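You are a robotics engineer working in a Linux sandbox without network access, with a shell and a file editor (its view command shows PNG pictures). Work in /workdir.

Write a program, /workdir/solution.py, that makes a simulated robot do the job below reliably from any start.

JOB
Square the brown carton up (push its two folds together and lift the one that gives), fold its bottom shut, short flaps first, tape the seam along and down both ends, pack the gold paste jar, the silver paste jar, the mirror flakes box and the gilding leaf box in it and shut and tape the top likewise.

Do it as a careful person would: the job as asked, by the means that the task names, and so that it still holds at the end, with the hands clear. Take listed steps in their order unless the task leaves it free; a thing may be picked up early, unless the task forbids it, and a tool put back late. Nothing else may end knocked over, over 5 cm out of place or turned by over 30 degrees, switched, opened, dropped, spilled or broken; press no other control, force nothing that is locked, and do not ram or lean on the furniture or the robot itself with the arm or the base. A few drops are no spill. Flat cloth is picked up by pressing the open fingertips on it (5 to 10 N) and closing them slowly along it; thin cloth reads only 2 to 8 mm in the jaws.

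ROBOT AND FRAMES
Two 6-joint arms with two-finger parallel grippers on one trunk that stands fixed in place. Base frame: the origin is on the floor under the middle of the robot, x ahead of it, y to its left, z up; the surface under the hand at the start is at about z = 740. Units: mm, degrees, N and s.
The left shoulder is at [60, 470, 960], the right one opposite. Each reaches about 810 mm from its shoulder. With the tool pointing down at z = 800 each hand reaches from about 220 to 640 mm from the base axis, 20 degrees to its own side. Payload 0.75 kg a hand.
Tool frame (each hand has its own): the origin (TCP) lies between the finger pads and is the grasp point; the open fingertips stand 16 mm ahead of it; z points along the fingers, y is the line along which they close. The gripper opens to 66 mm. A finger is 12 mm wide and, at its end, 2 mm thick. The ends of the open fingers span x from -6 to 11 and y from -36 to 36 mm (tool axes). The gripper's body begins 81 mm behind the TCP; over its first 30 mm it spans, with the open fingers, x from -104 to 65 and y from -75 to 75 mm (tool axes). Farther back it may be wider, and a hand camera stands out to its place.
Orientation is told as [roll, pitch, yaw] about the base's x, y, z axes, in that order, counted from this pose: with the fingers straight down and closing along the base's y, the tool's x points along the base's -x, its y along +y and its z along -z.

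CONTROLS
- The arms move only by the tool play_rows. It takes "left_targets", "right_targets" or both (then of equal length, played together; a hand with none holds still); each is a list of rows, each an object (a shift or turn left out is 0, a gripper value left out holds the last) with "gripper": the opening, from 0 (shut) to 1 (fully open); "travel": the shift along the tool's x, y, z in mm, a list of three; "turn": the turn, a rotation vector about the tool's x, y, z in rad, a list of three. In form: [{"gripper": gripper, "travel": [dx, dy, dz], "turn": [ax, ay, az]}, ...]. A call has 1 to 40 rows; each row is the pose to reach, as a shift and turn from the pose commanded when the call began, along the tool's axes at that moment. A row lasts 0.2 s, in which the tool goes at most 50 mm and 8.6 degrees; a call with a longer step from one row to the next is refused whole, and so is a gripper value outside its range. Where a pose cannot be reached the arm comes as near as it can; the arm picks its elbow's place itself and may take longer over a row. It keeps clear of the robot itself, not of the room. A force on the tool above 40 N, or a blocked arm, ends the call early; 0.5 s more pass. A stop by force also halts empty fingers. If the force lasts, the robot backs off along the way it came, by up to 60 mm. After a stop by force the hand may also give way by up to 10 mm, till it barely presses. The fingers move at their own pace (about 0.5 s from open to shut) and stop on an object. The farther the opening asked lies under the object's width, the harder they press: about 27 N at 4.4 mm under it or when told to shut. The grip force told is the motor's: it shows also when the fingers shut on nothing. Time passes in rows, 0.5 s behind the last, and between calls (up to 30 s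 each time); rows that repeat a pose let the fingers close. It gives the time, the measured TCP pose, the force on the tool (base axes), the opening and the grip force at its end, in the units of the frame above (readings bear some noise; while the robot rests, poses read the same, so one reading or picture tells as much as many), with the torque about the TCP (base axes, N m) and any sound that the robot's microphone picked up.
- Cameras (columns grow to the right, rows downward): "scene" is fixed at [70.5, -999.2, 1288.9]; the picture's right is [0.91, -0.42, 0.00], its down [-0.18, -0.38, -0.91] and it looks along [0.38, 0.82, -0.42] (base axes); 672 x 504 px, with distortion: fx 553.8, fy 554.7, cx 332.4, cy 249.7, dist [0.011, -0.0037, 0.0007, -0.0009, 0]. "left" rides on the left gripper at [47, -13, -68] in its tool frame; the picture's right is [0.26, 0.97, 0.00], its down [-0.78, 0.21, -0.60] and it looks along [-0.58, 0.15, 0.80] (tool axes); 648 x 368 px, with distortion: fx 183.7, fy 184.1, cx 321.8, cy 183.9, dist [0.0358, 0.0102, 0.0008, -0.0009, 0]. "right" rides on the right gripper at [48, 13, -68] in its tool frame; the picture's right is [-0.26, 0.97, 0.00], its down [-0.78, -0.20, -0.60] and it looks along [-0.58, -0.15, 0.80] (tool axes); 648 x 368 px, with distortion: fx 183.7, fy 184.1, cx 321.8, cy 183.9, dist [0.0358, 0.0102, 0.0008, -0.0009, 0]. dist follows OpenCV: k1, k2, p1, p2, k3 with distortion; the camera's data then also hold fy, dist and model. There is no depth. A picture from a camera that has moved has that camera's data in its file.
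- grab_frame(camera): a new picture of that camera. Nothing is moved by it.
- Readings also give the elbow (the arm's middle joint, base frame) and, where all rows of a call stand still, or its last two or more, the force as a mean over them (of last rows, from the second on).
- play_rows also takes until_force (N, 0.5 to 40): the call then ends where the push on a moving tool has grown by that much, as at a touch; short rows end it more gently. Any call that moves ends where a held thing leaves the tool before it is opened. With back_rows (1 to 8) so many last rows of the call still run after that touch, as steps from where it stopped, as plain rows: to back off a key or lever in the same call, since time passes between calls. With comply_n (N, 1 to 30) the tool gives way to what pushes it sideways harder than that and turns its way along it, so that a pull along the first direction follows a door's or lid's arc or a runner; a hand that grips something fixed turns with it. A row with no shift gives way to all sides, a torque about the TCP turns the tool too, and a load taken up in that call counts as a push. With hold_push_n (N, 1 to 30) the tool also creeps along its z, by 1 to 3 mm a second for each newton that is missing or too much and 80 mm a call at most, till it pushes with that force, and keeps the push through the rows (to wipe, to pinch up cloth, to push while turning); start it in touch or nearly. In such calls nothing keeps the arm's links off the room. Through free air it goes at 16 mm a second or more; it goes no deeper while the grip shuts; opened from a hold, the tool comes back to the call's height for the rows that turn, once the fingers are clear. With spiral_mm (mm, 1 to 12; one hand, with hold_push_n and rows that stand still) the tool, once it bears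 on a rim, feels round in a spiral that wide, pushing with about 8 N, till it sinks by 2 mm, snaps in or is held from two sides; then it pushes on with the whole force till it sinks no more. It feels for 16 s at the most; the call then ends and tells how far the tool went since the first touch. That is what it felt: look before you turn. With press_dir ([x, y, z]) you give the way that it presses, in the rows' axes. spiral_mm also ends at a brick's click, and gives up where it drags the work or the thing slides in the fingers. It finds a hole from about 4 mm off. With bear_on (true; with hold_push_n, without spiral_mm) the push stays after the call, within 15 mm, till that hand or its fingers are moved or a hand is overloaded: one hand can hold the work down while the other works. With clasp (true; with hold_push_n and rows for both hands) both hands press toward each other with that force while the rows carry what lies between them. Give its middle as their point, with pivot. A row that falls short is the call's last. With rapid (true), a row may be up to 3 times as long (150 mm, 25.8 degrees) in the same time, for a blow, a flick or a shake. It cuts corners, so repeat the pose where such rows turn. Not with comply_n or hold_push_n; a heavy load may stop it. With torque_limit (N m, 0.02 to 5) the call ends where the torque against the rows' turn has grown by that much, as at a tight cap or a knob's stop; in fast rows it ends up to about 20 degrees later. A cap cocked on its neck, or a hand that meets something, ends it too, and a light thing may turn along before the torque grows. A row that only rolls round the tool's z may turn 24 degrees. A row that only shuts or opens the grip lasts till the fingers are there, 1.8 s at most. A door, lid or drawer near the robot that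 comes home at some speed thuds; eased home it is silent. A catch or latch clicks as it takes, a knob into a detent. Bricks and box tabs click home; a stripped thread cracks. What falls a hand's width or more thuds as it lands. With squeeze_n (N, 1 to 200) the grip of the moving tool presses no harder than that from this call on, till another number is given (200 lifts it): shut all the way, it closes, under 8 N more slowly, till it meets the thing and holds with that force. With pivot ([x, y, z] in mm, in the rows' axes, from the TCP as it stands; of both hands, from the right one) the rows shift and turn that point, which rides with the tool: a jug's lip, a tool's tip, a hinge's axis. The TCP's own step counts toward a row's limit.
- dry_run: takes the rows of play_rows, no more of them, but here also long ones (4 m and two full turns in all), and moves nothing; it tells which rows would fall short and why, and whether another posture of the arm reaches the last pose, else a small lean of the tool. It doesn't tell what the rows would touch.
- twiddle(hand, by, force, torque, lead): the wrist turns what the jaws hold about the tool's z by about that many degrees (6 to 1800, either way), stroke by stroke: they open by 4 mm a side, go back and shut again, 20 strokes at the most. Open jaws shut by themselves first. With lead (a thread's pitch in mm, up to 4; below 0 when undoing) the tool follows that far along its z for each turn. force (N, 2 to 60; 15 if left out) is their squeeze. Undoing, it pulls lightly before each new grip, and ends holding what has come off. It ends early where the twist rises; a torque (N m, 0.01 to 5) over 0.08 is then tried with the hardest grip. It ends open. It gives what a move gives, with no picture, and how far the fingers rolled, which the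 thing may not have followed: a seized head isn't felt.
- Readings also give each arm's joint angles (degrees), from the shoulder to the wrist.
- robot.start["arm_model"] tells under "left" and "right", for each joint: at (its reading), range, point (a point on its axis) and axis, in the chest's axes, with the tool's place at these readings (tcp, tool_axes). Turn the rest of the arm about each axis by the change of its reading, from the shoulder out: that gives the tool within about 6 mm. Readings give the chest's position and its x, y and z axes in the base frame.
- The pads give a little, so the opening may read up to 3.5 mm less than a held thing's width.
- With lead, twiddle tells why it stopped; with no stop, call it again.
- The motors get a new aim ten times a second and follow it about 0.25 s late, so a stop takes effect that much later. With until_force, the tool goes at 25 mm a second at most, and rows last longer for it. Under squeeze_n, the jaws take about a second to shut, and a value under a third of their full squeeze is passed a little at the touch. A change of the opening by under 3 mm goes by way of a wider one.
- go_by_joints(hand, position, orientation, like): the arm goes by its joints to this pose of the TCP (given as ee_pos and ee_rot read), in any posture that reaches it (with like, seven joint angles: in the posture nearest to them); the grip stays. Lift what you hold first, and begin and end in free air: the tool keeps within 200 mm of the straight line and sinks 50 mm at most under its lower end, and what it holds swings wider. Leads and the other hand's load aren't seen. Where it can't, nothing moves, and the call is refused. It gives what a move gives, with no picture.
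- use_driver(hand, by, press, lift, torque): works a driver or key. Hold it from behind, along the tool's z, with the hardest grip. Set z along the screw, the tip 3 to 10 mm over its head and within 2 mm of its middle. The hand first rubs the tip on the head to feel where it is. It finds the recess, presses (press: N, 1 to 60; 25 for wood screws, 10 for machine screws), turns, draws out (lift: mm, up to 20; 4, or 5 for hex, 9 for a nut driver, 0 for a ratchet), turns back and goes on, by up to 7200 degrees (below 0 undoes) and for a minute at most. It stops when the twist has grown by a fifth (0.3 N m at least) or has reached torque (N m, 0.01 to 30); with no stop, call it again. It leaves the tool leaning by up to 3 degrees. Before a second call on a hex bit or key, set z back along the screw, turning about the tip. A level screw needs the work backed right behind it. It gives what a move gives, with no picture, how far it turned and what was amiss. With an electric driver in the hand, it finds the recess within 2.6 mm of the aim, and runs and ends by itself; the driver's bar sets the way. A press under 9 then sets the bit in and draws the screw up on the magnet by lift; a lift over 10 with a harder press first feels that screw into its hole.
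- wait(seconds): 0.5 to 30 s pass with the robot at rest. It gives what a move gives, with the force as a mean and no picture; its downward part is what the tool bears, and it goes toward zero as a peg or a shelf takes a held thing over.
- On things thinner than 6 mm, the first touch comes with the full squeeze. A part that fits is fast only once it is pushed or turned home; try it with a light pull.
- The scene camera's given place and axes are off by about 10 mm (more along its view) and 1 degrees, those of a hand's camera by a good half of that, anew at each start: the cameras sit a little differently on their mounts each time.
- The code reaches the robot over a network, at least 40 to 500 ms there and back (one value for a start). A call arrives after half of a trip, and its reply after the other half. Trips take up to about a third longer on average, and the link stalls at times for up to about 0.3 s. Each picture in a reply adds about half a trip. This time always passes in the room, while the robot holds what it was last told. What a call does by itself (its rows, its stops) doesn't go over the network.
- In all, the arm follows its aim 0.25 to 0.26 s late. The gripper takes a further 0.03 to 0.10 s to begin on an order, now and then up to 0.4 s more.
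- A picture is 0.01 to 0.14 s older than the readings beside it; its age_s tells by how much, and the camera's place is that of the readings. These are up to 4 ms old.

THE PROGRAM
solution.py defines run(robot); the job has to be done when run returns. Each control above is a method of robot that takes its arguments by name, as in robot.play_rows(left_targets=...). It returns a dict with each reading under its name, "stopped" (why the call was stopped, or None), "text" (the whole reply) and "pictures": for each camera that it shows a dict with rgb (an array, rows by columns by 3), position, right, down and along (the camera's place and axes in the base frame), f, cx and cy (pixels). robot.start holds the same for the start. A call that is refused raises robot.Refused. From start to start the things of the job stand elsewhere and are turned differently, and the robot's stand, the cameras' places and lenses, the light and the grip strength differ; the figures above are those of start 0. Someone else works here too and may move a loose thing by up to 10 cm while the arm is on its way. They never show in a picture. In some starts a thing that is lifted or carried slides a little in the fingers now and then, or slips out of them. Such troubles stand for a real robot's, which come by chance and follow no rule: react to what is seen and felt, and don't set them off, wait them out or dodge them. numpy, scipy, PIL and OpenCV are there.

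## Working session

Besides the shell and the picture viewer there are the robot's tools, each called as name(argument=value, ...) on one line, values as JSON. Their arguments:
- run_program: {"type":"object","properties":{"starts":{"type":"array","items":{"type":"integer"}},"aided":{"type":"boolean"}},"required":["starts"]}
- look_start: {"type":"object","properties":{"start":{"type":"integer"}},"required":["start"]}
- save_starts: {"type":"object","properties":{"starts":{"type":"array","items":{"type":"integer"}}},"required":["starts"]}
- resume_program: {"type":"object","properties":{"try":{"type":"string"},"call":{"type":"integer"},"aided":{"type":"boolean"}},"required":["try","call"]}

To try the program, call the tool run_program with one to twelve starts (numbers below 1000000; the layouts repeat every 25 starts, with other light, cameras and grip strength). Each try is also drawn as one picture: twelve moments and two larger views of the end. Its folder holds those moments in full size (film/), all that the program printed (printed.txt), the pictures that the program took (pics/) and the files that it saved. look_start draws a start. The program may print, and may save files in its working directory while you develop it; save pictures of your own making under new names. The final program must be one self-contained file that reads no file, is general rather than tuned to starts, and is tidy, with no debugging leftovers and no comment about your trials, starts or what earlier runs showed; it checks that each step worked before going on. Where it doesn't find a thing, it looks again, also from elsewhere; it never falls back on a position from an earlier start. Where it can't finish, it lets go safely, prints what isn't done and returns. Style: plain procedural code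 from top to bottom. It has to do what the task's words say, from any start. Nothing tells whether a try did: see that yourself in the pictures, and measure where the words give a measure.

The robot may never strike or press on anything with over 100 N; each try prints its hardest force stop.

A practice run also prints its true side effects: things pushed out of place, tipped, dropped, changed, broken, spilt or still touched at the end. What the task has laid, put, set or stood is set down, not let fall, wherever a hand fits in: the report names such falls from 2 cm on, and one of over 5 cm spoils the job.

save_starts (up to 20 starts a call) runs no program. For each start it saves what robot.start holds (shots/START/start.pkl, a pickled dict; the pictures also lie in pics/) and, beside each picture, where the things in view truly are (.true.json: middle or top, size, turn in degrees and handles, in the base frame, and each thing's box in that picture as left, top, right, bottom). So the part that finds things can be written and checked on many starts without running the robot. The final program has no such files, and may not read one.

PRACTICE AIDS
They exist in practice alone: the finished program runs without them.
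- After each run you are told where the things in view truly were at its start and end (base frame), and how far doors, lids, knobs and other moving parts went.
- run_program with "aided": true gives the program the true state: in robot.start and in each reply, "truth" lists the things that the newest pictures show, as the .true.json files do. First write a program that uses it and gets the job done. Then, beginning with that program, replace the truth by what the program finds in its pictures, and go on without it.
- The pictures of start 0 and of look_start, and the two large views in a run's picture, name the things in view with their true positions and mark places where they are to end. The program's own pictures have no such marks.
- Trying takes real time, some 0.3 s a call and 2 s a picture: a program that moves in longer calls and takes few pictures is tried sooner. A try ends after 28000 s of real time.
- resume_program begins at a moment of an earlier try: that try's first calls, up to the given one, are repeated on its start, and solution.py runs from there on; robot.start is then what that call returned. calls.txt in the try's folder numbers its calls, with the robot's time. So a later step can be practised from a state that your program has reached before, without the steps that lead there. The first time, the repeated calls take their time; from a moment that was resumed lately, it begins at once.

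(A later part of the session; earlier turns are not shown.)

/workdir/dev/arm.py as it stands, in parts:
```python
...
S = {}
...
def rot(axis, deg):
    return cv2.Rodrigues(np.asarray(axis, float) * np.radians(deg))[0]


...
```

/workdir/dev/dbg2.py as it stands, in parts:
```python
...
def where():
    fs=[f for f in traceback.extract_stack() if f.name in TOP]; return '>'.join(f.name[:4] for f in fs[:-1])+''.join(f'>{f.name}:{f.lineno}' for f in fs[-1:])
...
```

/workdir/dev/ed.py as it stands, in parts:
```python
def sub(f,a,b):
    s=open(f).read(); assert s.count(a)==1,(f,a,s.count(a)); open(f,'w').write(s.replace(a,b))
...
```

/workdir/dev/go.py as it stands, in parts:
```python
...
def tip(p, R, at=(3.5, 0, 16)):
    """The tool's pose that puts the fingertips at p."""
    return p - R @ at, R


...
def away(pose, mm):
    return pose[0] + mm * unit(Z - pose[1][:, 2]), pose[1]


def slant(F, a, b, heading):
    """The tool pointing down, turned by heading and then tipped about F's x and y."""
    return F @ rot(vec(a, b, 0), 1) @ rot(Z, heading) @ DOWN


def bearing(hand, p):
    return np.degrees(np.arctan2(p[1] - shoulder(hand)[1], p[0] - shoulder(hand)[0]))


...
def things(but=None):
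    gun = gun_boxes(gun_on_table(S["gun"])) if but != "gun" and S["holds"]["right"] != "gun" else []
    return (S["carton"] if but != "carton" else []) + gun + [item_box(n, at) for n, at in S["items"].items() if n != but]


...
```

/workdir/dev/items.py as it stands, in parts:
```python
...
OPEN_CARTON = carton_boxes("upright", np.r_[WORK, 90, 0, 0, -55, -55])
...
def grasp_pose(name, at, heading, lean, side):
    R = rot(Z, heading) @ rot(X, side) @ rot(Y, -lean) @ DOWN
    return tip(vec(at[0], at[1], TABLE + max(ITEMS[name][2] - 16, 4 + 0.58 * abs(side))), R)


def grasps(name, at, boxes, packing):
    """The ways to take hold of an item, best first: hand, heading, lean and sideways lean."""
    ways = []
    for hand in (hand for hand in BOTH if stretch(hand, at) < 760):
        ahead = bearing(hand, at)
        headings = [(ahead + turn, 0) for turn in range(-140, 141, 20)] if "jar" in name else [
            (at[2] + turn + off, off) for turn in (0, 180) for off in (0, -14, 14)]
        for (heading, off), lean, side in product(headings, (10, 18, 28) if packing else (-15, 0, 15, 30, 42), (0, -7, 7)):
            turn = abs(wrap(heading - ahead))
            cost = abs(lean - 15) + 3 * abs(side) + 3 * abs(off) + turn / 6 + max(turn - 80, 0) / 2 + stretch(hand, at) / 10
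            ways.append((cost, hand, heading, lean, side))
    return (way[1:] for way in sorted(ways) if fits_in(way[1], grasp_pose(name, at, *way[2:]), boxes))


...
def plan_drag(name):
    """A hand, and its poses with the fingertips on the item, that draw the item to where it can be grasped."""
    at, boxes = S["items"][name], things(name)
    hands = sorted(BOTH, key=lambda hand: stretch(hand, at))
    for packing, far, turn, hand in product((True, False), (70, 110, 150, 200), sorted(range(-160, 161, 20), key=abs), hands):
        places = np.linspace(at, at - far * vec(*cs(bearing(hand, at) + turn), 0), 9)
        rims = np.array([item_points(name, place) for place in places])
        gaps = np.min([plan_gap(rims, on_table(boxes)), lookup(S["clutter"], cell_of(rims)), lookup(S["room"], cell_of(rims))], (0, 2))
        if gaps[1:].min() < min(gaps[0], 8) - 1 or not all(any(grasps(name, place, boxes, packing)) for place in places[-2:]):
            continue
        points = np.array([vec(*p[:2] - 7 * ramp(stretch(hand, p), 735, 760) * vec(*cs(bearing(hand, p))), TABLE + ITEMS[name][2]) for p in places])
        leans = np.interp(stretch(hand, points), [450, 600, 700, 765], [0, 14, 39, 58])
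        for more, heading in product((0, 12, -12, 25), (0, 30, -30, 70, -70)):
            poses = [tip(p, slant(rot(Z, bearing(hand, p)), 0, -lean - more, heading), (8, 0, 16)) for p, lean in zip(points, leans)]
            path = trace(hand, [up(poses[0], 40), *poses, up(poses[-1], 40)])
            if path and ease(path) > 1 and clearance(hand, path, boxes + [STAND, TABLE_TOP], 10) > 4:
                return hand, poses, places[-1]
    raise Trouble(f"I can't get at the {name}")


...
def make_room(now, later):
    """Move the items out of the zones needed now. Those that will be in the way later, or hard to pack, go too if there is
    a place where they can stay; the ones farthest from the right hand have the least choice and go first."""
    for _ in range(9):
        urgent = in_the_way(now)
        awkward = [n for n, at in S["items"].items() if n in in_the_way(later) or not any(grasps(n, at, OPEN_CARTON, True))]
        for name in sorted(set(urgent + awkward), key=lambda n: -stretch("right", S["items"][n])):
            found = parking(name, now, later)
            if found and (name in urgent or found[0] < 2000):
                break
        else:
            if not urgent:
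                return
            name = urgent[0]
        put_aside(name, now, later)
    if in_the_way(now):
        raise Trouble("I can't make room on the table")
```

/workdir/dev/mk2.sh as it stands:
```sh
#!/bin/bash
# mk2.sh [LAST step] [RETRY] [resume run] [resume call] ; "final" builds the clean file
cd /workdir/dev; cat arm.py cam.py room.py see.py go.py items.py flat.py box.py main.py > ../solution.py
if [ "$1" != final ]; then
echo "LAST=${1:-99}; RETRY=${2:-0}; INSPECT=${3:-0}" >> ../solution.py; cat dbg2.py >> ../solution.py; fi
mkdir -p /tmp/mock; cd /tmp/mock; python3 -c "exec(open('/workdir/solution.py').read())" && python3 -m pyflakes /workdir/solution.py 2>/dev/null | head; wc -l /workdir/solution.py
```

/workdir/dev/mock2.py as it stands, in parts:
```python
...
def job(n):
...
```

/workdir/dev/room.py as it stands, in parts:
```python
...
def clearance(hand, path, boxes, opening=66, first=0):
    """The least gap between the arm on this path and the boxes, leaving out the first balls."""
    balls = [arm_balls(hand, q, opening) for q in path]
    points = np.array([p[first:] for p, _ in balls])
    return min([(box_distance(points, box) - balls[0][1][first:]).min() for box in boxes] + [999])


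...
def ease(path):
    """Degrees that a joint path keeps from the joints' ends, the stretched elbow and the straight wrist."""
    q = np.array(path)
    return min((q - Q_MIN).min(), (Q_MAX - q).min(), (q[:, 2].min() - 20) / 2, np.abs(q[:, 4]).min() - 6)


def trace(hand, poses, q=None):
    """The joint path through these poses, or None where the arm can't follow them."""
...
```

```bash
cd /workdir/dev && cat see.py
```

```text
def ramp(x, a, b):
    return np.clip((x - a) / (b - a), 0, 1)


def likeness(view, name):
    """For each pixel, how much its colour is that of the named thing. A thing's name with "+" also takes its glare."""
    if "table" not in view:
        r, g, b = np.moveaxis(cv2.GaussianBlur(view["rgb"].astype(np.float32), (0, 0), 0.7), -1, 0)
        light = r + g + b + 30
        warm, green, burnt = (r - b) / light, (g - (r + b) / 2) / light, ramp(np.maximum(r, b), 240, 250)
        table = ramp(-warm, 0.02, 0.06) * np.maximum(ramp(np.abs(green), 0.035, 0.018), burnt)
        around = lambda a: cv2.blur(a * table, (61, 61)) / (cv2.blur(table, (61, 61)) + 0.01)
        paler = ramp(warm / np.minimum(around(warm), -0.02), 0.8, 0.55) * ramp(light / (around(light) + 1), 0.75, 0.95)
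        view.update({"table": np.maximum(table, burnt * ramp(warm, 0.02, 0)),
                     "carton": ramp(warm, 0.01, 0.08) * ramp(green, -0.03, -0.012) * np.maximum(ramp(green - 0.08 * warm, 0.035, 0.02), burnt),
                     "handle": ramp(warm, 0.08, 0.2) * ramp(-green, 0.04, 0.09),
                     "roll": ramp(warm, 0.1, 0.24),
                     "gold paste jar": ramp(warm, 0.01, 0.08) * np.interp(green - 0.08 * warm, [-0.03, -0.01, 0.008, 0.025], [0, 0.55, 0.6, 1]),
                     "silver paste jar": paler * ramp(warm, 0.06, 0.03) * ramp(np.abs(green), 0.022, 0.012),
                     "mirror flakes box": ramp(-warm, 0.02, 0.06) * ramp(green - 0.02 * burnt, 0.012, 0.03),
                     "gilding leaf box": ramp(-green, 0.02, 0.045) * ramp(warm, 0.1, 0.05), "glare": paler})
    if name not in view:
        view[name] = np.maximum(view[name[:-1]], view["glare"] * (1 - view["carton"] * ("gold" not in name)))
    return view[name]


def lookup(image, pixels):
    h, w = image.shape[:2]
    return image[np.clip(pixels[..., 1] + 0.5, 0, h - 1).astype(int), np.clip(pixels[..., 0] + 0.5, 0, w - 1).astype(int)]


def cone(eye, points):
    """The corners on a convex part's outline as seen from the eye, and the inward normals of the planes through them."""
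    d = points - eye
    c = d @ frame(unit(d).mean(0), vec(0.6, 0.7, 0.3))
    ring = cv2.convexHull((c[:, :2] / np.maximum(c[:, 2:], 1)).astype(np.float32), returnPoints=False)[:, 0]
    return ring, unit(np.cross(d[ring], d[np.roll(ring, -1)]))


def in_sight(view, points, margin=0.04):
    """Which points are in the picture and not behind fingers or arms."""
    cam = camera(view)
    d = unit(points - cam[0])
    seen = in_picture(view, project(view, points, cam)) & (d @ cam[1][:, 2] > 0.3)
    if view["name"] in SIDE:
        p, R = pose_at(view["name"], view["q"] + S["offset"][view["name"]])
        finger = np.array([(x, view["width"] / 2 + y, z) for xs, ys, z in (((-2, 9), (0, 2), 16), ((-28, 28), (3, 28), -45),
                                                                           ((-28, 0), (3, 28), -70)) for x in xs for y in ys])
        for side in -1, 1:
            seen &= (d @ cone(cam[0], p + (finger * (1, side, 1)) @ R.T)[1].T < -margin).any(-1)
    if "balls" not in view:
        balls = [arm_balls(h, q + S["offset"][h], opening, view.get("held")) for h, (q, opening) in view["arms"].items()]
        view["balls"] = [np.concatenate(b) for b in zip(*balls)]
    centres, radii = view["balls"][0] - cam[0], view["balls"][1] + 4
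    ahead = np.clip(d @ centres.T, 0, np.linalg.norm(points - cam[0], axis=-1, keepdims=True))
    return seen & ((centres**2).sum(1) - 2 * ahead * (d @ centres.T) + ahead**2 > radii**2).all(-1)


def outline(view, parts):
    """Points on the parts' visible outline: their weights on the parts' corners, outward normals in the picture, and names."""
    cam, points = camera(view), np.vstack([p for _, p in parts])
    cones = [cone(cam[0], p) for _, p in parts]
    firsts = np.cumsum([0] + [len(p) for _, p in parts])
    rows = []
    for k, (ring, normals) in enumerate(cones):
        i, j = firsts[k] + ring, firsts[k] + np.roll(ring, -1)
        run = np.r_[0, np.cumsum(np.linalg.norm(unit(points[i] - cam[0]) - unit(points[j] - cam[0]), axis=1))]
        step = max(4 / view["f"], run[-1] / 40)
        at = np.interp(np.arange(step / 2, run[-1], step), run, np.arange(len(run)))
        e = at.astype(int)
        rows.append(np.c_[i[e], j[e], at - e, -normals[e], 0 * e + k])
    rows = np.vstack(rows)
    (i, j), t, out, owner = rows[:, :2].T.astype(int), rows[:, 2], rows[:, 3:6], rows[:, 6].astype(int)
    weights = np.eye(len(points))[i] * (1 - t[:, None]) + np.eye(len(points))[j] * t[:, None]
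    spots, names = weights @ points, np.array([n for n, _ in parts])[owner]
    keep, far = in_sight(view, spots), np.linalg.norm(spots - cam[0], axis=1)
    for (name, part), (_, normals) in zip(parts, cones):
        matters = (names == name) | (np.linalg.norm(part.mean(0) - cam[0]) < far)
        for px in 0.3, 2, 4:
            keep &= ~(matters & ((unit(spots - cam[0]) + out * px / view["f"]) @ normals.T > 0).all(1))
    here = project(view, spots, cam)
    normal = unit((project(view, spots + 0.2 * unit(points[j] - points[i]), cam) - here)[:, ::-1] * (1, -1))
    keep &= names != "other"
    return weights[keep], normal[keep], names[keep]


def linearise(shape, x, views):
    """For each view: the outline's pixels, how they change with x, their normals and names."""
    lines = [outline(view, shape(x)) for view in views]
    pixels = []
    for dx in np.vstack([np.eye(len(x)) * 0.05, 0 * x]):
        points = np.vstack([p for _, p in shape(x + dx)])
        pixels.append([project(view, line[0] @ points) for view, line in zip(views, lines)])
    return [(p[-1], np.stack([(q - p[-1]) / 0.05 for q in p[:-1]], -1)) + line[1:] for p, line in zip(zip(*pixels), lines)]


def likeness_at(view, names, pixels):
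    values = np.zeros(pixels.shape[:-1], np.float32)
    for name in set(names):
        values[names == name] = lookup(likeness(view, name), pixels[names == name])
    return values


def search(shape, x0, sigma, views, rounds=7, tries=400):
    """Coarse fit: draw values round x0 and home in on those that put the things' colours inside the outline only."""
    random, x, spread = np.random.default_rng(0), x0, np.diag(sigma**2.0)
    for k in range(rounds):
        dx = random.multivariate_normal(0 * x0, spread, tries)
        score = -(((x + dx - x0) / sigma)**2).sum(1) / 2
        for view, (pixels, J, normals, names) in zip(views, linearise(shape, x, views)):
            moved = pixels[:, None] + np.swapaxes(J @ dx.T, 1, 2)
            for px in (4, 10) if k < rounds / 2 else (2, 5):
                score += (likeness_at(view, names, moved - px * normals[:, None])
                          * (1 - likeness_at(view, names, moved + px * normals[:, None]))).sum(0)
        best = dx[np.argsort(-score)[:tries // 14]]
        x, spread = x + best.mean(0), 0.75 * np.cov(best.T) + 0.25 * spread
    return x


def edge_offsets(view, pixels, normals, names, reach):
    """How far along its normal each outline point is from the edge in the picture, and whether one was found."""
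    s = np.arange(-reach - 4, reach + 4.1, 0.5)
    line = pixels[:, None] + s[:, None] * normals[:, None]
    like = likeness_at(view, names, line)
    step = correlate1d(like, np.r_[[1] * 6, 0, 0, 0, [-1] * 6] / 6, axis=1, mode="nearest")
    across = normals[:, None, ::-1] * (1, -1)
    colour = sum(cv2.remap(view["rgb"].astype(np.float32), (line + t * across).astype(np.float32), None, cv2.INTER_LINEAR) for t in (-1, 0, 1))
    slope = np.linalg.norm(gaussian_filter1d(colour / 3, 1.2, axis=1, order=1), axis=2)
    slope_peak = (slope >= np.roll(slope, 1, 1)) & (slope >= np.roll(slope, -1, 1)) & (np.abs(s) <= reach)
    k = np.clip((slope_peak * np.sqrt(slope) * np.maximum(step, 0)**2 * np.exp(-(s / reach)**2)).argmax(1), 1, len(s) - 2)
    n = np.arange(len(k))
    a, b, c = slope[n, k - 1], slope[n, k], slope[n, k + 1]
    return s[k] + 0.25 * np.clip((c - a) / (2 * b - a - c + 1e-6), -1, 1), slope_peak[n, k] & (step[n, k] > 0.35)


def refine(shape, x, x0, sigma, views, reaches=(6, 3, 2.5)):
    """Fine fit to the edges in the pictures. Gives the values, and the share of the first thing's outline that was found;
    an edge is only missed where the table is behind it."""
    for reach in reaches:
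        rows = []
        for view, (pixels, J, normals, names) in zip(views, linearise(shape, x, views)):
            if len(pixels):
                due = lookup(S["room"], cell_of(on_level(view, pixels, TABLE))) * (rays(view, pixels)[:, 2] < 0) > 10
                rows.append((np.einsum("ij,ijk->ik", normals, J), *edge_offsets(view, pixels, normals, names, reach), due, names))
        if not rows:
            return x, 0.0
        A, miss, found, due, names = map(np.concatenate, zip(*rows))
        dx = 0 * x
        for scale in np.geomspace(reach / 2, 0.5, 6):
            w = found / (1 + ((miss - A @ dx) / scale)**2)
            dx = np.linalg.solve((A.T * w) @ A + np.diag(sigma**-2.0), (A.T * w) @ miss + (x0 - x) / sigma**2)
        x = x + dx
    own = names == shape(x)[0][0]
    good = own & found & (np.abs(miss - A @ dx) < 1.5)
    return x, good.sum() / ((good | own & due).sum() + 3)


def fit(shape, x0, sigma, views, rounds=4):
    return refine(shape, search(shape, x0, sigma, views, rounds, 50 * rounds), x0, 2 * sigma, views, (5, 3, 2.5))


ARM_SIGMA = vec(1, 1, 1, 3, 3, 3, 6, 6, 6, 0.7, 0.7, 0.7, 5, 5, 5, 1, 1, 1)


def set_arm(hand, x):
    R = rot(x[15:18], 1)
    S["offset"][hand], S["mount"][hand], S["base"][hand] = x[:6], x[6:12], (shoulder(hand) - R @ shoulder(hand) + x[12:15], R)


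def carton_parts(boxes):
    return [("carton", corners(box)) for box in boxes]


def flat_boxes(at):
    return panels(lying(*at, 2.2), 2.2)


CELL = 5
GRID = np.stack(np.meshgrid(np.arange(150, 851.0, CELL), np.arange(-850, 501.0, CELL), [0], indexing="ij"), -1)[:, :, 0]


def cell_of(points):
    return (points[..., 1::-1] - GRID[0, 0, 1::-1]) / CELL


def plan_view(views, name, z, cells=GRID):
    """The likeness on a level over the table, averaged over the views that see each cell; near, steep views count most."""
    total, count, points = 0, 0.02, cells + (TABLE + z) * Z
    for view in views:
        d = camera(view)[0] - points
        weight = in_sight(view, points) * np.maximum(unit(d)[..., 2], 0)**3
        total, count = total + weight * lookup(likeness(view, name), project(view, points)), count + weight
    return (total / count).astype(np.float32)


def matches(terms, yaws, bias=0, count=1):
    """The places and turns at which the stamps (functions of x and y) add up highest over their maps."""
    span = np.arange(-62, 63) * CELL
    x, y = np.meshgrid(span, span, indexing="ij")
    scores, found = [], []
    for yaw in yaws:
        c, s = cs(yaw)
        kernels = [(m, stamp(c * x + s * y, c * y - s * x).astype(np.float32)) for m, stamp in terms]
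        scores.append(bias + sum(cv2.filter2D(m, -1, k / k.sum(), borderType=cv2.BORDER_CONSTANT) for m, k in kernels))
    score, turn = np.max(scores, 0), np.argmax(scores, 0)
    for _ in range(count):
        cell = np.unravel_index(score.argmax(), score.shape)
        found.append(vec(*GRID[cell][:2], yaws[turn[cell]]))
        score[np.linalg.norm(GRID - GRID[cell], axis=-1) < 50] = -99
    return found


def oblong(x0, y0, a, b, rim=0):
    """A stamp: a rectangle, or the rim round it."""
    def inside(x, y):
        out = np.maximum(np.abs(x - x0) - a, np.abs(y - y0) - b)
        return (out > 5) & (out < 5 + rim) if rim else out < 0
    return inside


def spot_flat(views):
    brown, blue = plan_view(views, "carton", 8), plan_view(views, "table", 0)
    return matches([(brown - blue, oblong(70, 0, 170, 116)), (blue, oblong(70, 0, 170, 116, 35))], range(-180, 0, 6))[0]


def right_way_round(flat, views):
    """The flat's outline is the same after a half turn; the dark slots between its upper flaps are not."""
    ways = [flat, np.r_[flat[:2] + 140 * vec(*cs(flat[2])), wrap(flat[2] + 180)]]
    dark = [0, 0]
    for k, (x, y, yaw) in enumerate(ways):
        points = vec(x, y, TABLE + 10) + np.array([[(u, v, 0) for u in range(28, 53)] for v in (-100, -80, -60, 60, 80, 100)]) @ rot(Z, yaw).T
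        for view in views:
            red = lookup(view["rgb"], project(view, points))[..., 0] + 9.0
            dark[k] += (in_sight(view, points).all(1) * (1 - red.min(1) / np.median(red, 1))).sum()
    return ways[int(np.argmax(dark))]


def fit_item(name, at, views):
    """An item's place and turn from a guess, and the share of its outline that bears this out."""
    others = [("other", item_points(n, a)) for n, a in S["items"].items() if n != name]
    shape = lambda x: [(name + "+", item_points(name, x, "silver" in name))] + others
    return fit(shape, at, vec(12, 12, 14), views)


def spot_item(name, views):
    a, b, high = ITEMS[name] / (2, 2, 1)
    own = plan_view(views, name, high if "silver" in name else 0.6 * high)
    taken = on_table(S["carton"]) + [item_box(n, at) for n, at in S["items"].items() if n != name]
    bias = -1.0 * ((S["room"] < 15) | (plan_gap(GRID, taken) < 15))
    if "clutter" in S:
        bias -= 3 * ramp(np.linalg.norm(GRID[..., :2] - S["items"][name][:2], axis=-1), 130, 500)
    blue = plan_view(views, "table", high)
    terms = [(2 * np.sqrt(own) - blue, oblong(0, 0, a - 4, b - 4)), (2 * blue - own, oblong(0, 0, a, b, 20))]
    guesses = matches(terms, range(0, 180, 15 if "box" in name else 180), bias, 1 if "box" in name else 4)
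    if "box" in name:
        guesses = [guesses[0] + (0, 0, turn) for turn in (0, 45, 90, 135)]
    fits = [(at, share * (plan_gap(at, taken) > 12)) for at, share in (fit_item(name, guess, views) for guess in guesses)]
    return max(fits, key=lambda f: f[1] + np.sqrt(lookup(cv2.blur(own, (7, 7)), cell_of(f[0])) + 1e-6))


def fit_gun(at, views):
    return fit(lambda x: gun_parts(gun_on_table(x)), at, vec(10, 10, 4), views)


def spot_gun(views):
    red = plan_view(views, "handle", 35)
    terms = [(2 * red, oblong(-88, -17, 65, 11)), (red, oblong(36, 8, 25, 25)), (plan_view(views, "roll", 35), oblong(36, 8, 45, 45))]
    return fit_gun(matches(terms, range(-180, 180, 8), -1.0 * (S["room"] < 50))[0], views)


def map_table(views):
    """For each cell, how far it is inside the table's edge."""
    blue = cv2.morphologyEx(np.uint8(plan_view(views, "table", 0) > 0.6), cv2.MORPH_OPEN, np.ones((3, 3)))
    _, labels, stats, _ = cv2.connectedComponentsWithStats(blue * np.uint8(GRID[..., 0] > 185))
    cells = np.argwhere((stats[labels, 4] > 500) & (labels > 0))[:, ::-1].astype(np.int32)
    return CELL * cv2.distanceTransform(cv2.fillConvexPoly(0 * blue, cv2.convexHull(cells), 1), cv2.DIST_L2, 5)


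def map_clutter(views, known):
    """For each cell, how far it is from whatever else stands on the table."""
    other = (plan_view(views, "table", 0) < 0.12) & (S["room"] > 15) & (plan_gap(GRID, known) > 15)
    return CELL * cv2.distanceTransform(1 - cv2.morphologyEx(np.uint8(other), cv2.MORPH_OPEN, np.ones((6, 6))), cv2.DIST_L2, 5)


def calibrate(views):
    """Find how the arms and cameras truly sit, and where the flat carton lies, from its outline in all views."""
    flat, S["room"] = spot_flat(views), map_table(views)
    arms = []
    for hand in SIDE:
        def one(x):
            set_arm(hand, x)
            return carton_parts(flat_boxes(x[18:]))
        own, x0, sigma = [v for v in views if v["name"] == hand], np.r_[np.zeros(18), flat], np.r_[ARM_SIGMA, 25, 25, 6]
        arms.append(refine(one, search(one, x0, sigma, own, 9), x0, sigma, own, (10, 6, 4))[0])

    def both(x):
        set_arm("left", x[:18])
        set_arm("right", x[18:36])
        return carton_parts(flat_boxes(x[36:]))
    x, sigma, near = np.r_[arms[0][:18], arms[1]], np.r_[ARM_SIGMA, ARM_SIGMA, 99, 99, 99], [v for v in views if v["name"] in SIDE]
    for reaches in (12, 6, 3), (5, 3, 2.5):
        x[36:] = right_way_round(x[36:], near)
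        x, share = refine(both, x, np.r_[np.zeros(36), x[36:]], sigma, near, reaches)

    def scene(seat):
        S["mount"]["scene"] = seat
        return carton_parts(flat_boxes(x[36:]))
    fit(scene, np.zeros(6), vec(8, 8, 8, 0.8, 0.8, 0.8), [v for v in views if v["name"] == "scene"], 7)
    return x[36:], share
```

```bash
cd /workdir/dev && timeout 550 python3 mock2.py 22; cat ed.py; cat o.sh
```

```text
L22 cpu10 sim522 calls236 pics83 [mir l [428  64]>[360 170]]; [sil l [334  85]>[540 170]]; [slide [ 450 -120  -90]]; [raise [ 450 -130  -90]]; arms4 tape_seam>lay_tape>travel:313; TROUBLE pack the gilding leaf box: I can't get at the gilding leaf box [('pack', 412), ('take_item', 45), ('plan', 398), ('bring_in_reach', 107)]
def sub(f,a,b):
    s=open(f).read(); assert s.count(a)==1,(f,a,s.count(a)); open(f,'w').write(s.replace(a,b))
def cut(f,a,b,new):
    s=open(f).read(); i=s.index(a); j=s.index(b,i) if b else len(s); open(f,'w').write(s[:i]+new+s[j:])
#!/bin/bash
# o.sh run [grep pattern]
for d in /workdir/runs/$1*/; do echo "--- $(basename $d)"; grep -E "${2:-.}" $d/out.txt | cut -c1-${W:-200}; done
```

```bash
cd /workdir/dev && cat > t10.py <<'E'
import sys; sys.argv=['x']
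src=open('mock2.py').read().split("if __name__")[0]
exec(src)
p0=parking
def parking(name,now,later):
    r=p0(name,now,later); print(where(),name,S['items'][name],None if r is None else (round(r[0]),r[1],r[2]), [w for w in list(grasps(name,S['items'][name],things(name),False))[:2]]); return r
print(job(22)); print(S['items'])
E
timeout 550 python3 t10.py
```

```text
square_up>slide_flat>make_room:172 mirror flakes box [428.  64.  -1.] (186, ('left', np.float64(-1.4574668486936626), 15, 0), array([360., 170., -45.])) [('left', np.float64(-1.4574668486936626), 15, 0), ('left', np.float64(-1.4574668486936626), 0, 0)]
_flat>make_room>put_aside>take_item>plan:146 mirror flakes box [428.  64.  -1.] (186, ('left', np.float64(-1.4574668486936626), 15, 0), array([360., 170., -45.])) [('left', np.float64(-1.4574668486936626), 15, 0), ('left', np.float64(-1.4574668486936626), 0, 0)]
square_up>slide_flat>make_room:172 silver paste jar [334.  85.   5.] (283, ('left', np.float64(-54.58138401371335), 15, 0), array([540., 170., -32.])) [('left', np.float64(-54.58138401371335), 15, 0), ('left', np.float64(-74.58138401371335), 15, 0)]
_flat>make_room>put_aside>take_item>plan:146 silver paste jar [334.  85.   5.] (283, ('left', np.float64(-54.58138401371335), 15, 0), array([540., 170., -32.])) [('left', np.float64(-54.58138401371335), 15, 0), ('left', np.float64(-74.58138401371335), 15, 0)]
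('L22 cpu11 sim522 calls236 pics83', ['[mir l [428.  64.]>[360. 170.]]', '[sil l [334.  85.]>[540. 170.]]', '[slide [ 450. -120.  -90.]]', '[raise [ 450. -130.  -90.]]', 'arms4 tape_seam>lay_tape>travel:313', "TROUBLE pack the gilding leaf box: I can't get at the gilding leaf box [('pack', 412), ('take_item', 45), ('plan', 398), ('bring_in_reach', 107)]"])
{'gilding leaf box': array([551.,  74., 195.])}
```

```bash
cd /workdir/dev && cat > t10.py <<'E'
import sys; sys.argv=['x']
src=open('mock2.py').read().split("if __name__")[0]
exec(src)
m0=make_room
def make_room(now,later):
    print(where(),{n[:3]:(at,list(grasps(n,at,OPEN_CARTON,True))[:1]) for n,at in S['items'].items()}); m0(now,later)
print(job(22)); print(S['items'],S['at'],S['gun'])
n='gilding leaf box'; at=S['items'][n]
for w in list(grasps(n,at,OPEN_CARTON,True))[:5]:
    pose=grasp_pose(n,at,*w[1:]); path=trace(w[0],[pose,away(pose,70)]); print(w,clearance(w[0],path,OPEN_CARTON),clearance(w[0],path,things(n)),ease(path))
E
timeout 550 python3 t10.py
```

```text
square_up>slide_flat:108 {'gol': (array([461., 159.,   2.]), [('left', np.float64(-37.81569337280829), 18, 0)]), 'mir': (array([428.,  64.,  -1.]), []), 'gil': (array([551.,  74., 195.]), [('left', np.float64(360.6916415035124), 10, -7)]), 'sil': (array([334.,  85.,   5.]), [])}
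square_up:170 {'gol': (array([461., 159.,   2.]), [('left', np.float64(-37.81569337280829), 18, 0)]), 'gil': (array([551.,  74., 195.]), [('left', np.float64(360.6916415035124), 10, -7)]), 'mir': (array([360., 170., -45.]), [('left', np.float64(-45.0), 18, 0)]), 'sil': (array([540., 170., -32.]), [('left', np.float64(-32.005383208083494), 18, 0)])}
stand_up:180 {'gol': (array([461., 159.,   2.]), [('left', np.float64(-37.81569337280829), 18, 0)]), 'gil': (array([551.,  74., 195.]), [('left', np.float64(360.6916415035124), 10, -7)]), 'mir': (array([360., 170., -45.]), [('left', np.float64(-45.0), 18, 0)]), 'sil': (array([540., 170., -32.]), [('left', np.float64(-32.005383208083494), 18, 0)])}
('L22 cpu11 sim522 calls236 pics83', ['[mir l [428.  64.]>[360. 170.]]', '[sil l [334.  85.]>[540. 170.]]', '[slide [ 450. -120.  -90.]]', '[raise [ 450. -130.  -90.]]', 'arms4 tape_seam>lay_tape>travel:313', "TROUBLE pack the gilding leaf box: I can't get at the gilding leaf box [('pack', 412), ('take_item', 45), ('plan', 398), ('bring_in_reach', 107)]"])
{'gilding leaf box': array([551.,  74., 195.])} [376. -30. -19.  90.   0.   0. -54. -54.] [ 519. -525.   -0.]
('left', np.float64(360.6916415035124), 10, -7) 7.523602699356488 7.9634581938364555 5.340606191823156
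```

```bash
cd /workdir/dev && python3 - <<'E'
exec(open('ed.py').read())
sub('items.py','def grasps(name, at, boxes, packing):','def grasps(name, at, boxes, packing, gap=6):')
sub('items.py','(10, 18, 28) if packing else (-15, 0, 15, 30, 42)','(10, 18, 28) if packing else (-15, 0, 10, 18, 28, 42)')
sub('items.py','grasp_pose(name, at, *way[2:]), boxes))\n','grasp_pose(name, at, *way[2:]), boxes, gap))\n')
sub('items.py','not any(grasps(n, at, OPEN_CARTON, True))]','not any(grasps(n, at, OPEN_CARTON, True, 12))]')
sub('items.py','''        for more, heading in product((0, 12, -12, 25), (0, 30, -30, 70, -70)):
            poses = [tip(p, slant(rot(Z, bearing(hand, p)), 0, -lean - more, heading), (8, 0, 16)) for p, lean in zip(points, leans)]''','''        for side, more, heading in product((0, -15, 15), (0, 12, -12, 25), (0, 30, -30, 70, -70)):
            poses = [tip(p, slant(rot(Z, bearing(hand, p)), side, -lean - more, heading), (8, 0, 16)) for p, lean in zip(points, leans)]''')
E
timeout 575 python3 mock2.py 2>&1 | cut -c1-330
```

```text
L0 cpu8 sim733 calls334 pics114 [gil l [403 119]>[490 220]]; [slide [430   0 -78]]; [raise [432 -10 -78]]; arms4 tape_seam>lay_tape>travel:313; arms2 shut_flaps>hold_short_and_fold_long:139; arms4 shut_flaps>hold_short_and_fold_long>fold:37
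L1 cpu8 sim783 calls347 pics117 [gil l [373 142]>[370 170]]; [mir l [274  84]>[270 150]]; [slide [ 410 -100 -104]]; [raise [ 408 -110 -104]]
L2 cpu8 sim777 calls339 pics111 [mir l [592  33]>[480 130]]; [gol l [403  55]>[410 190]]; [raise [ 358 -138 -100]]
L3 cpu13 sim865 calls393 pics135 [gil l [464 127]>[480 150]]; [sil r [565 -47]>[ 390 -410]]; [mir l [452 -39]>[380 160]]; [gol l [374 -50]>[550 200]]; [slide [ 362 -136  -28]]; [mir l [380 160]>[350 190]]; [sil r [ 390 -410]>[ 390 -430]]; [slide [ 410 -100  -78]]; [raise [ 412 -110  -78]]
L4 cpu8 sim777 calls355 pics120 [sil l [625  48]>[510 120]]; [mir l [396  88]>[470 200]]; [gil r [568 -80]>[ 600 -190]]; [slide [410 -80 -90]]; [raise [410 -90 -90]]
L5 cpu7 sim772 calls340 pics111 [sil l [276 121]>[340 170]]; [gil r [ 559 -103]>[ 550 -180]]; [raise [ 349 -132  -85]]
L6 cpu10 sim775 calls348 pics114 [gil r [522  -6]>[ 580 -160]]; [mir l [298  58]>[300 150]]; stand-1 left square_up>make_room>put_aside>take_item:67; [gol l [203 -32]>[410 150]]; [raise [ 388 -190  -67]]
L7 cpu6 sim758 calls331 pics108 [gol l [341 169]>[290 170]]; [raise [355 -38 -97]]
L8 cpu8 sim796 calls365 pics123 [mir l [542  42]>[540  90]]; [gil r [ 602 -100]>[ 600 -280]]; [gol r [438  64]>[ 580 -200]]; [sil r [329  91]>[ 580 -370]]; [slide [ 411 -160  -91]]; [raise [ 411 -170  -91]]
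L9 cpu9 sim809 calls358 pics120 [gil l [551  47]>[500 190]]; [mir l [344  98]>[350 160]]; [sil l [430  41]>[410 220]]; [slide [ 430 -100 -104]]; [raise [ 428 -110 -104]]
L10 cpu8 sim810 calls357 pics120 [gol l [628  69]>[540 180]]; [gil l [535 105]>[490 250]]; [sil l [361  73]>[340 130]]; near3 left pack>travel:417
L11 cpu8 sim791 calls341 pics114 [gol l [430 135]>[370 190]]; [slide [ 410  -20 -104]]; [raise [ 408  -30 -104]]
L12 cpu8 sim809 calls350 pics122 [mir l [499  28]>[570 190]]; [slide [ 386 -144  -70]]; [slide [ 410 -140  -90]]; [raise [ 410 -150  -90]]; elbow24 left ake_item>plan>bring_in_reach>drag>travel:93; [gil DRAG [614  35]>[558  79]]
L14 cpu8 sim806 calls365 pics123 [sil r [582 -75]>[ 580 -230]]; [gil l [447  39]>[480 150]]; [gol l [291  87]>[290 140]]; [mir r [300 -34]>[ 610 -320]]; [slide [ 404 -140  -85]]; [raise [ 405 -150  -85]]
L15 cpu9 sim760 calls349 pics119 [sil l [410  68]>[370 190]]; [gol l [310  99]>[280 150]]; stand8 right tape_seam>take_gun>travel:213; stand5 right tape_seam>take_gun:220; stand5 right tape_seam>take_gun:222; stand5 right tape_seam>take_gun:224; stand5 right tape_seam>take_gun:226; stand5 right tape_seam>take_gun:234; stand6 rig
L17 cpu9 sim822 calls367 pics123 [gol l [614  39]>[520 130]]; [sil l [479  53]>[440 160]]; [mir l [387  74]>[610 150]]; [gil r [432 -74]>[ 600 -200]]; [slide [ 410 -180  -90]]; [raise [ 410 -190  -90]]
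L18 cpu10 sim809 calls362 pics122 [gil l [584  49]>[540  90]]; [sil r [ 471 -103]>[ 650 -260]]; [gol r [350 -65]>[ 370 -530]]; [slide [ 412 -166  -62]]; [raise [ 417 -175  -62]]; [mir DRAG [ 624 -163]>[ 563 -196]]
L19 cpu7 sim774 calls337 pics114 [gol l [463 108]>[440 250]]; [slide [ 410  -40 -104]]; [raise [ 408  -50 -104]]
L21 cpu9 sim752 calls343 pics117 [gil l [525 179]>[570 220]]; [mir l [410 168]>[590 300]]; [slide [ 410    0 -104]]; [raise [ 408  -10 -104]]
L22 cpu9 sim804 calls356 pics120 [gil l [551  74]>[550 190]]; [mir l [428  64]>[360 170]]; [sil l [334  85]>[540 110]]; [slide [ 450 -120  -90]]; [raise [ 450 -130  -90]]
L23 cpu9 sim798 calls361 pics122 [sil l [316  92]>[510 120]]; [mir r [425 -71]>[ 270 -270]]; [gol l [311 -76]>[590 120]]; [slide [ 451 -123  -75]]; [raise [ 454 -132  -75]]; [gil DRAG [ 655 -147]>[ 593 -180]]
```

```bash
cd /workdir/dev && ./mk2.sh 99 1 1
```

```text
2013 /workdir/solution.py
```

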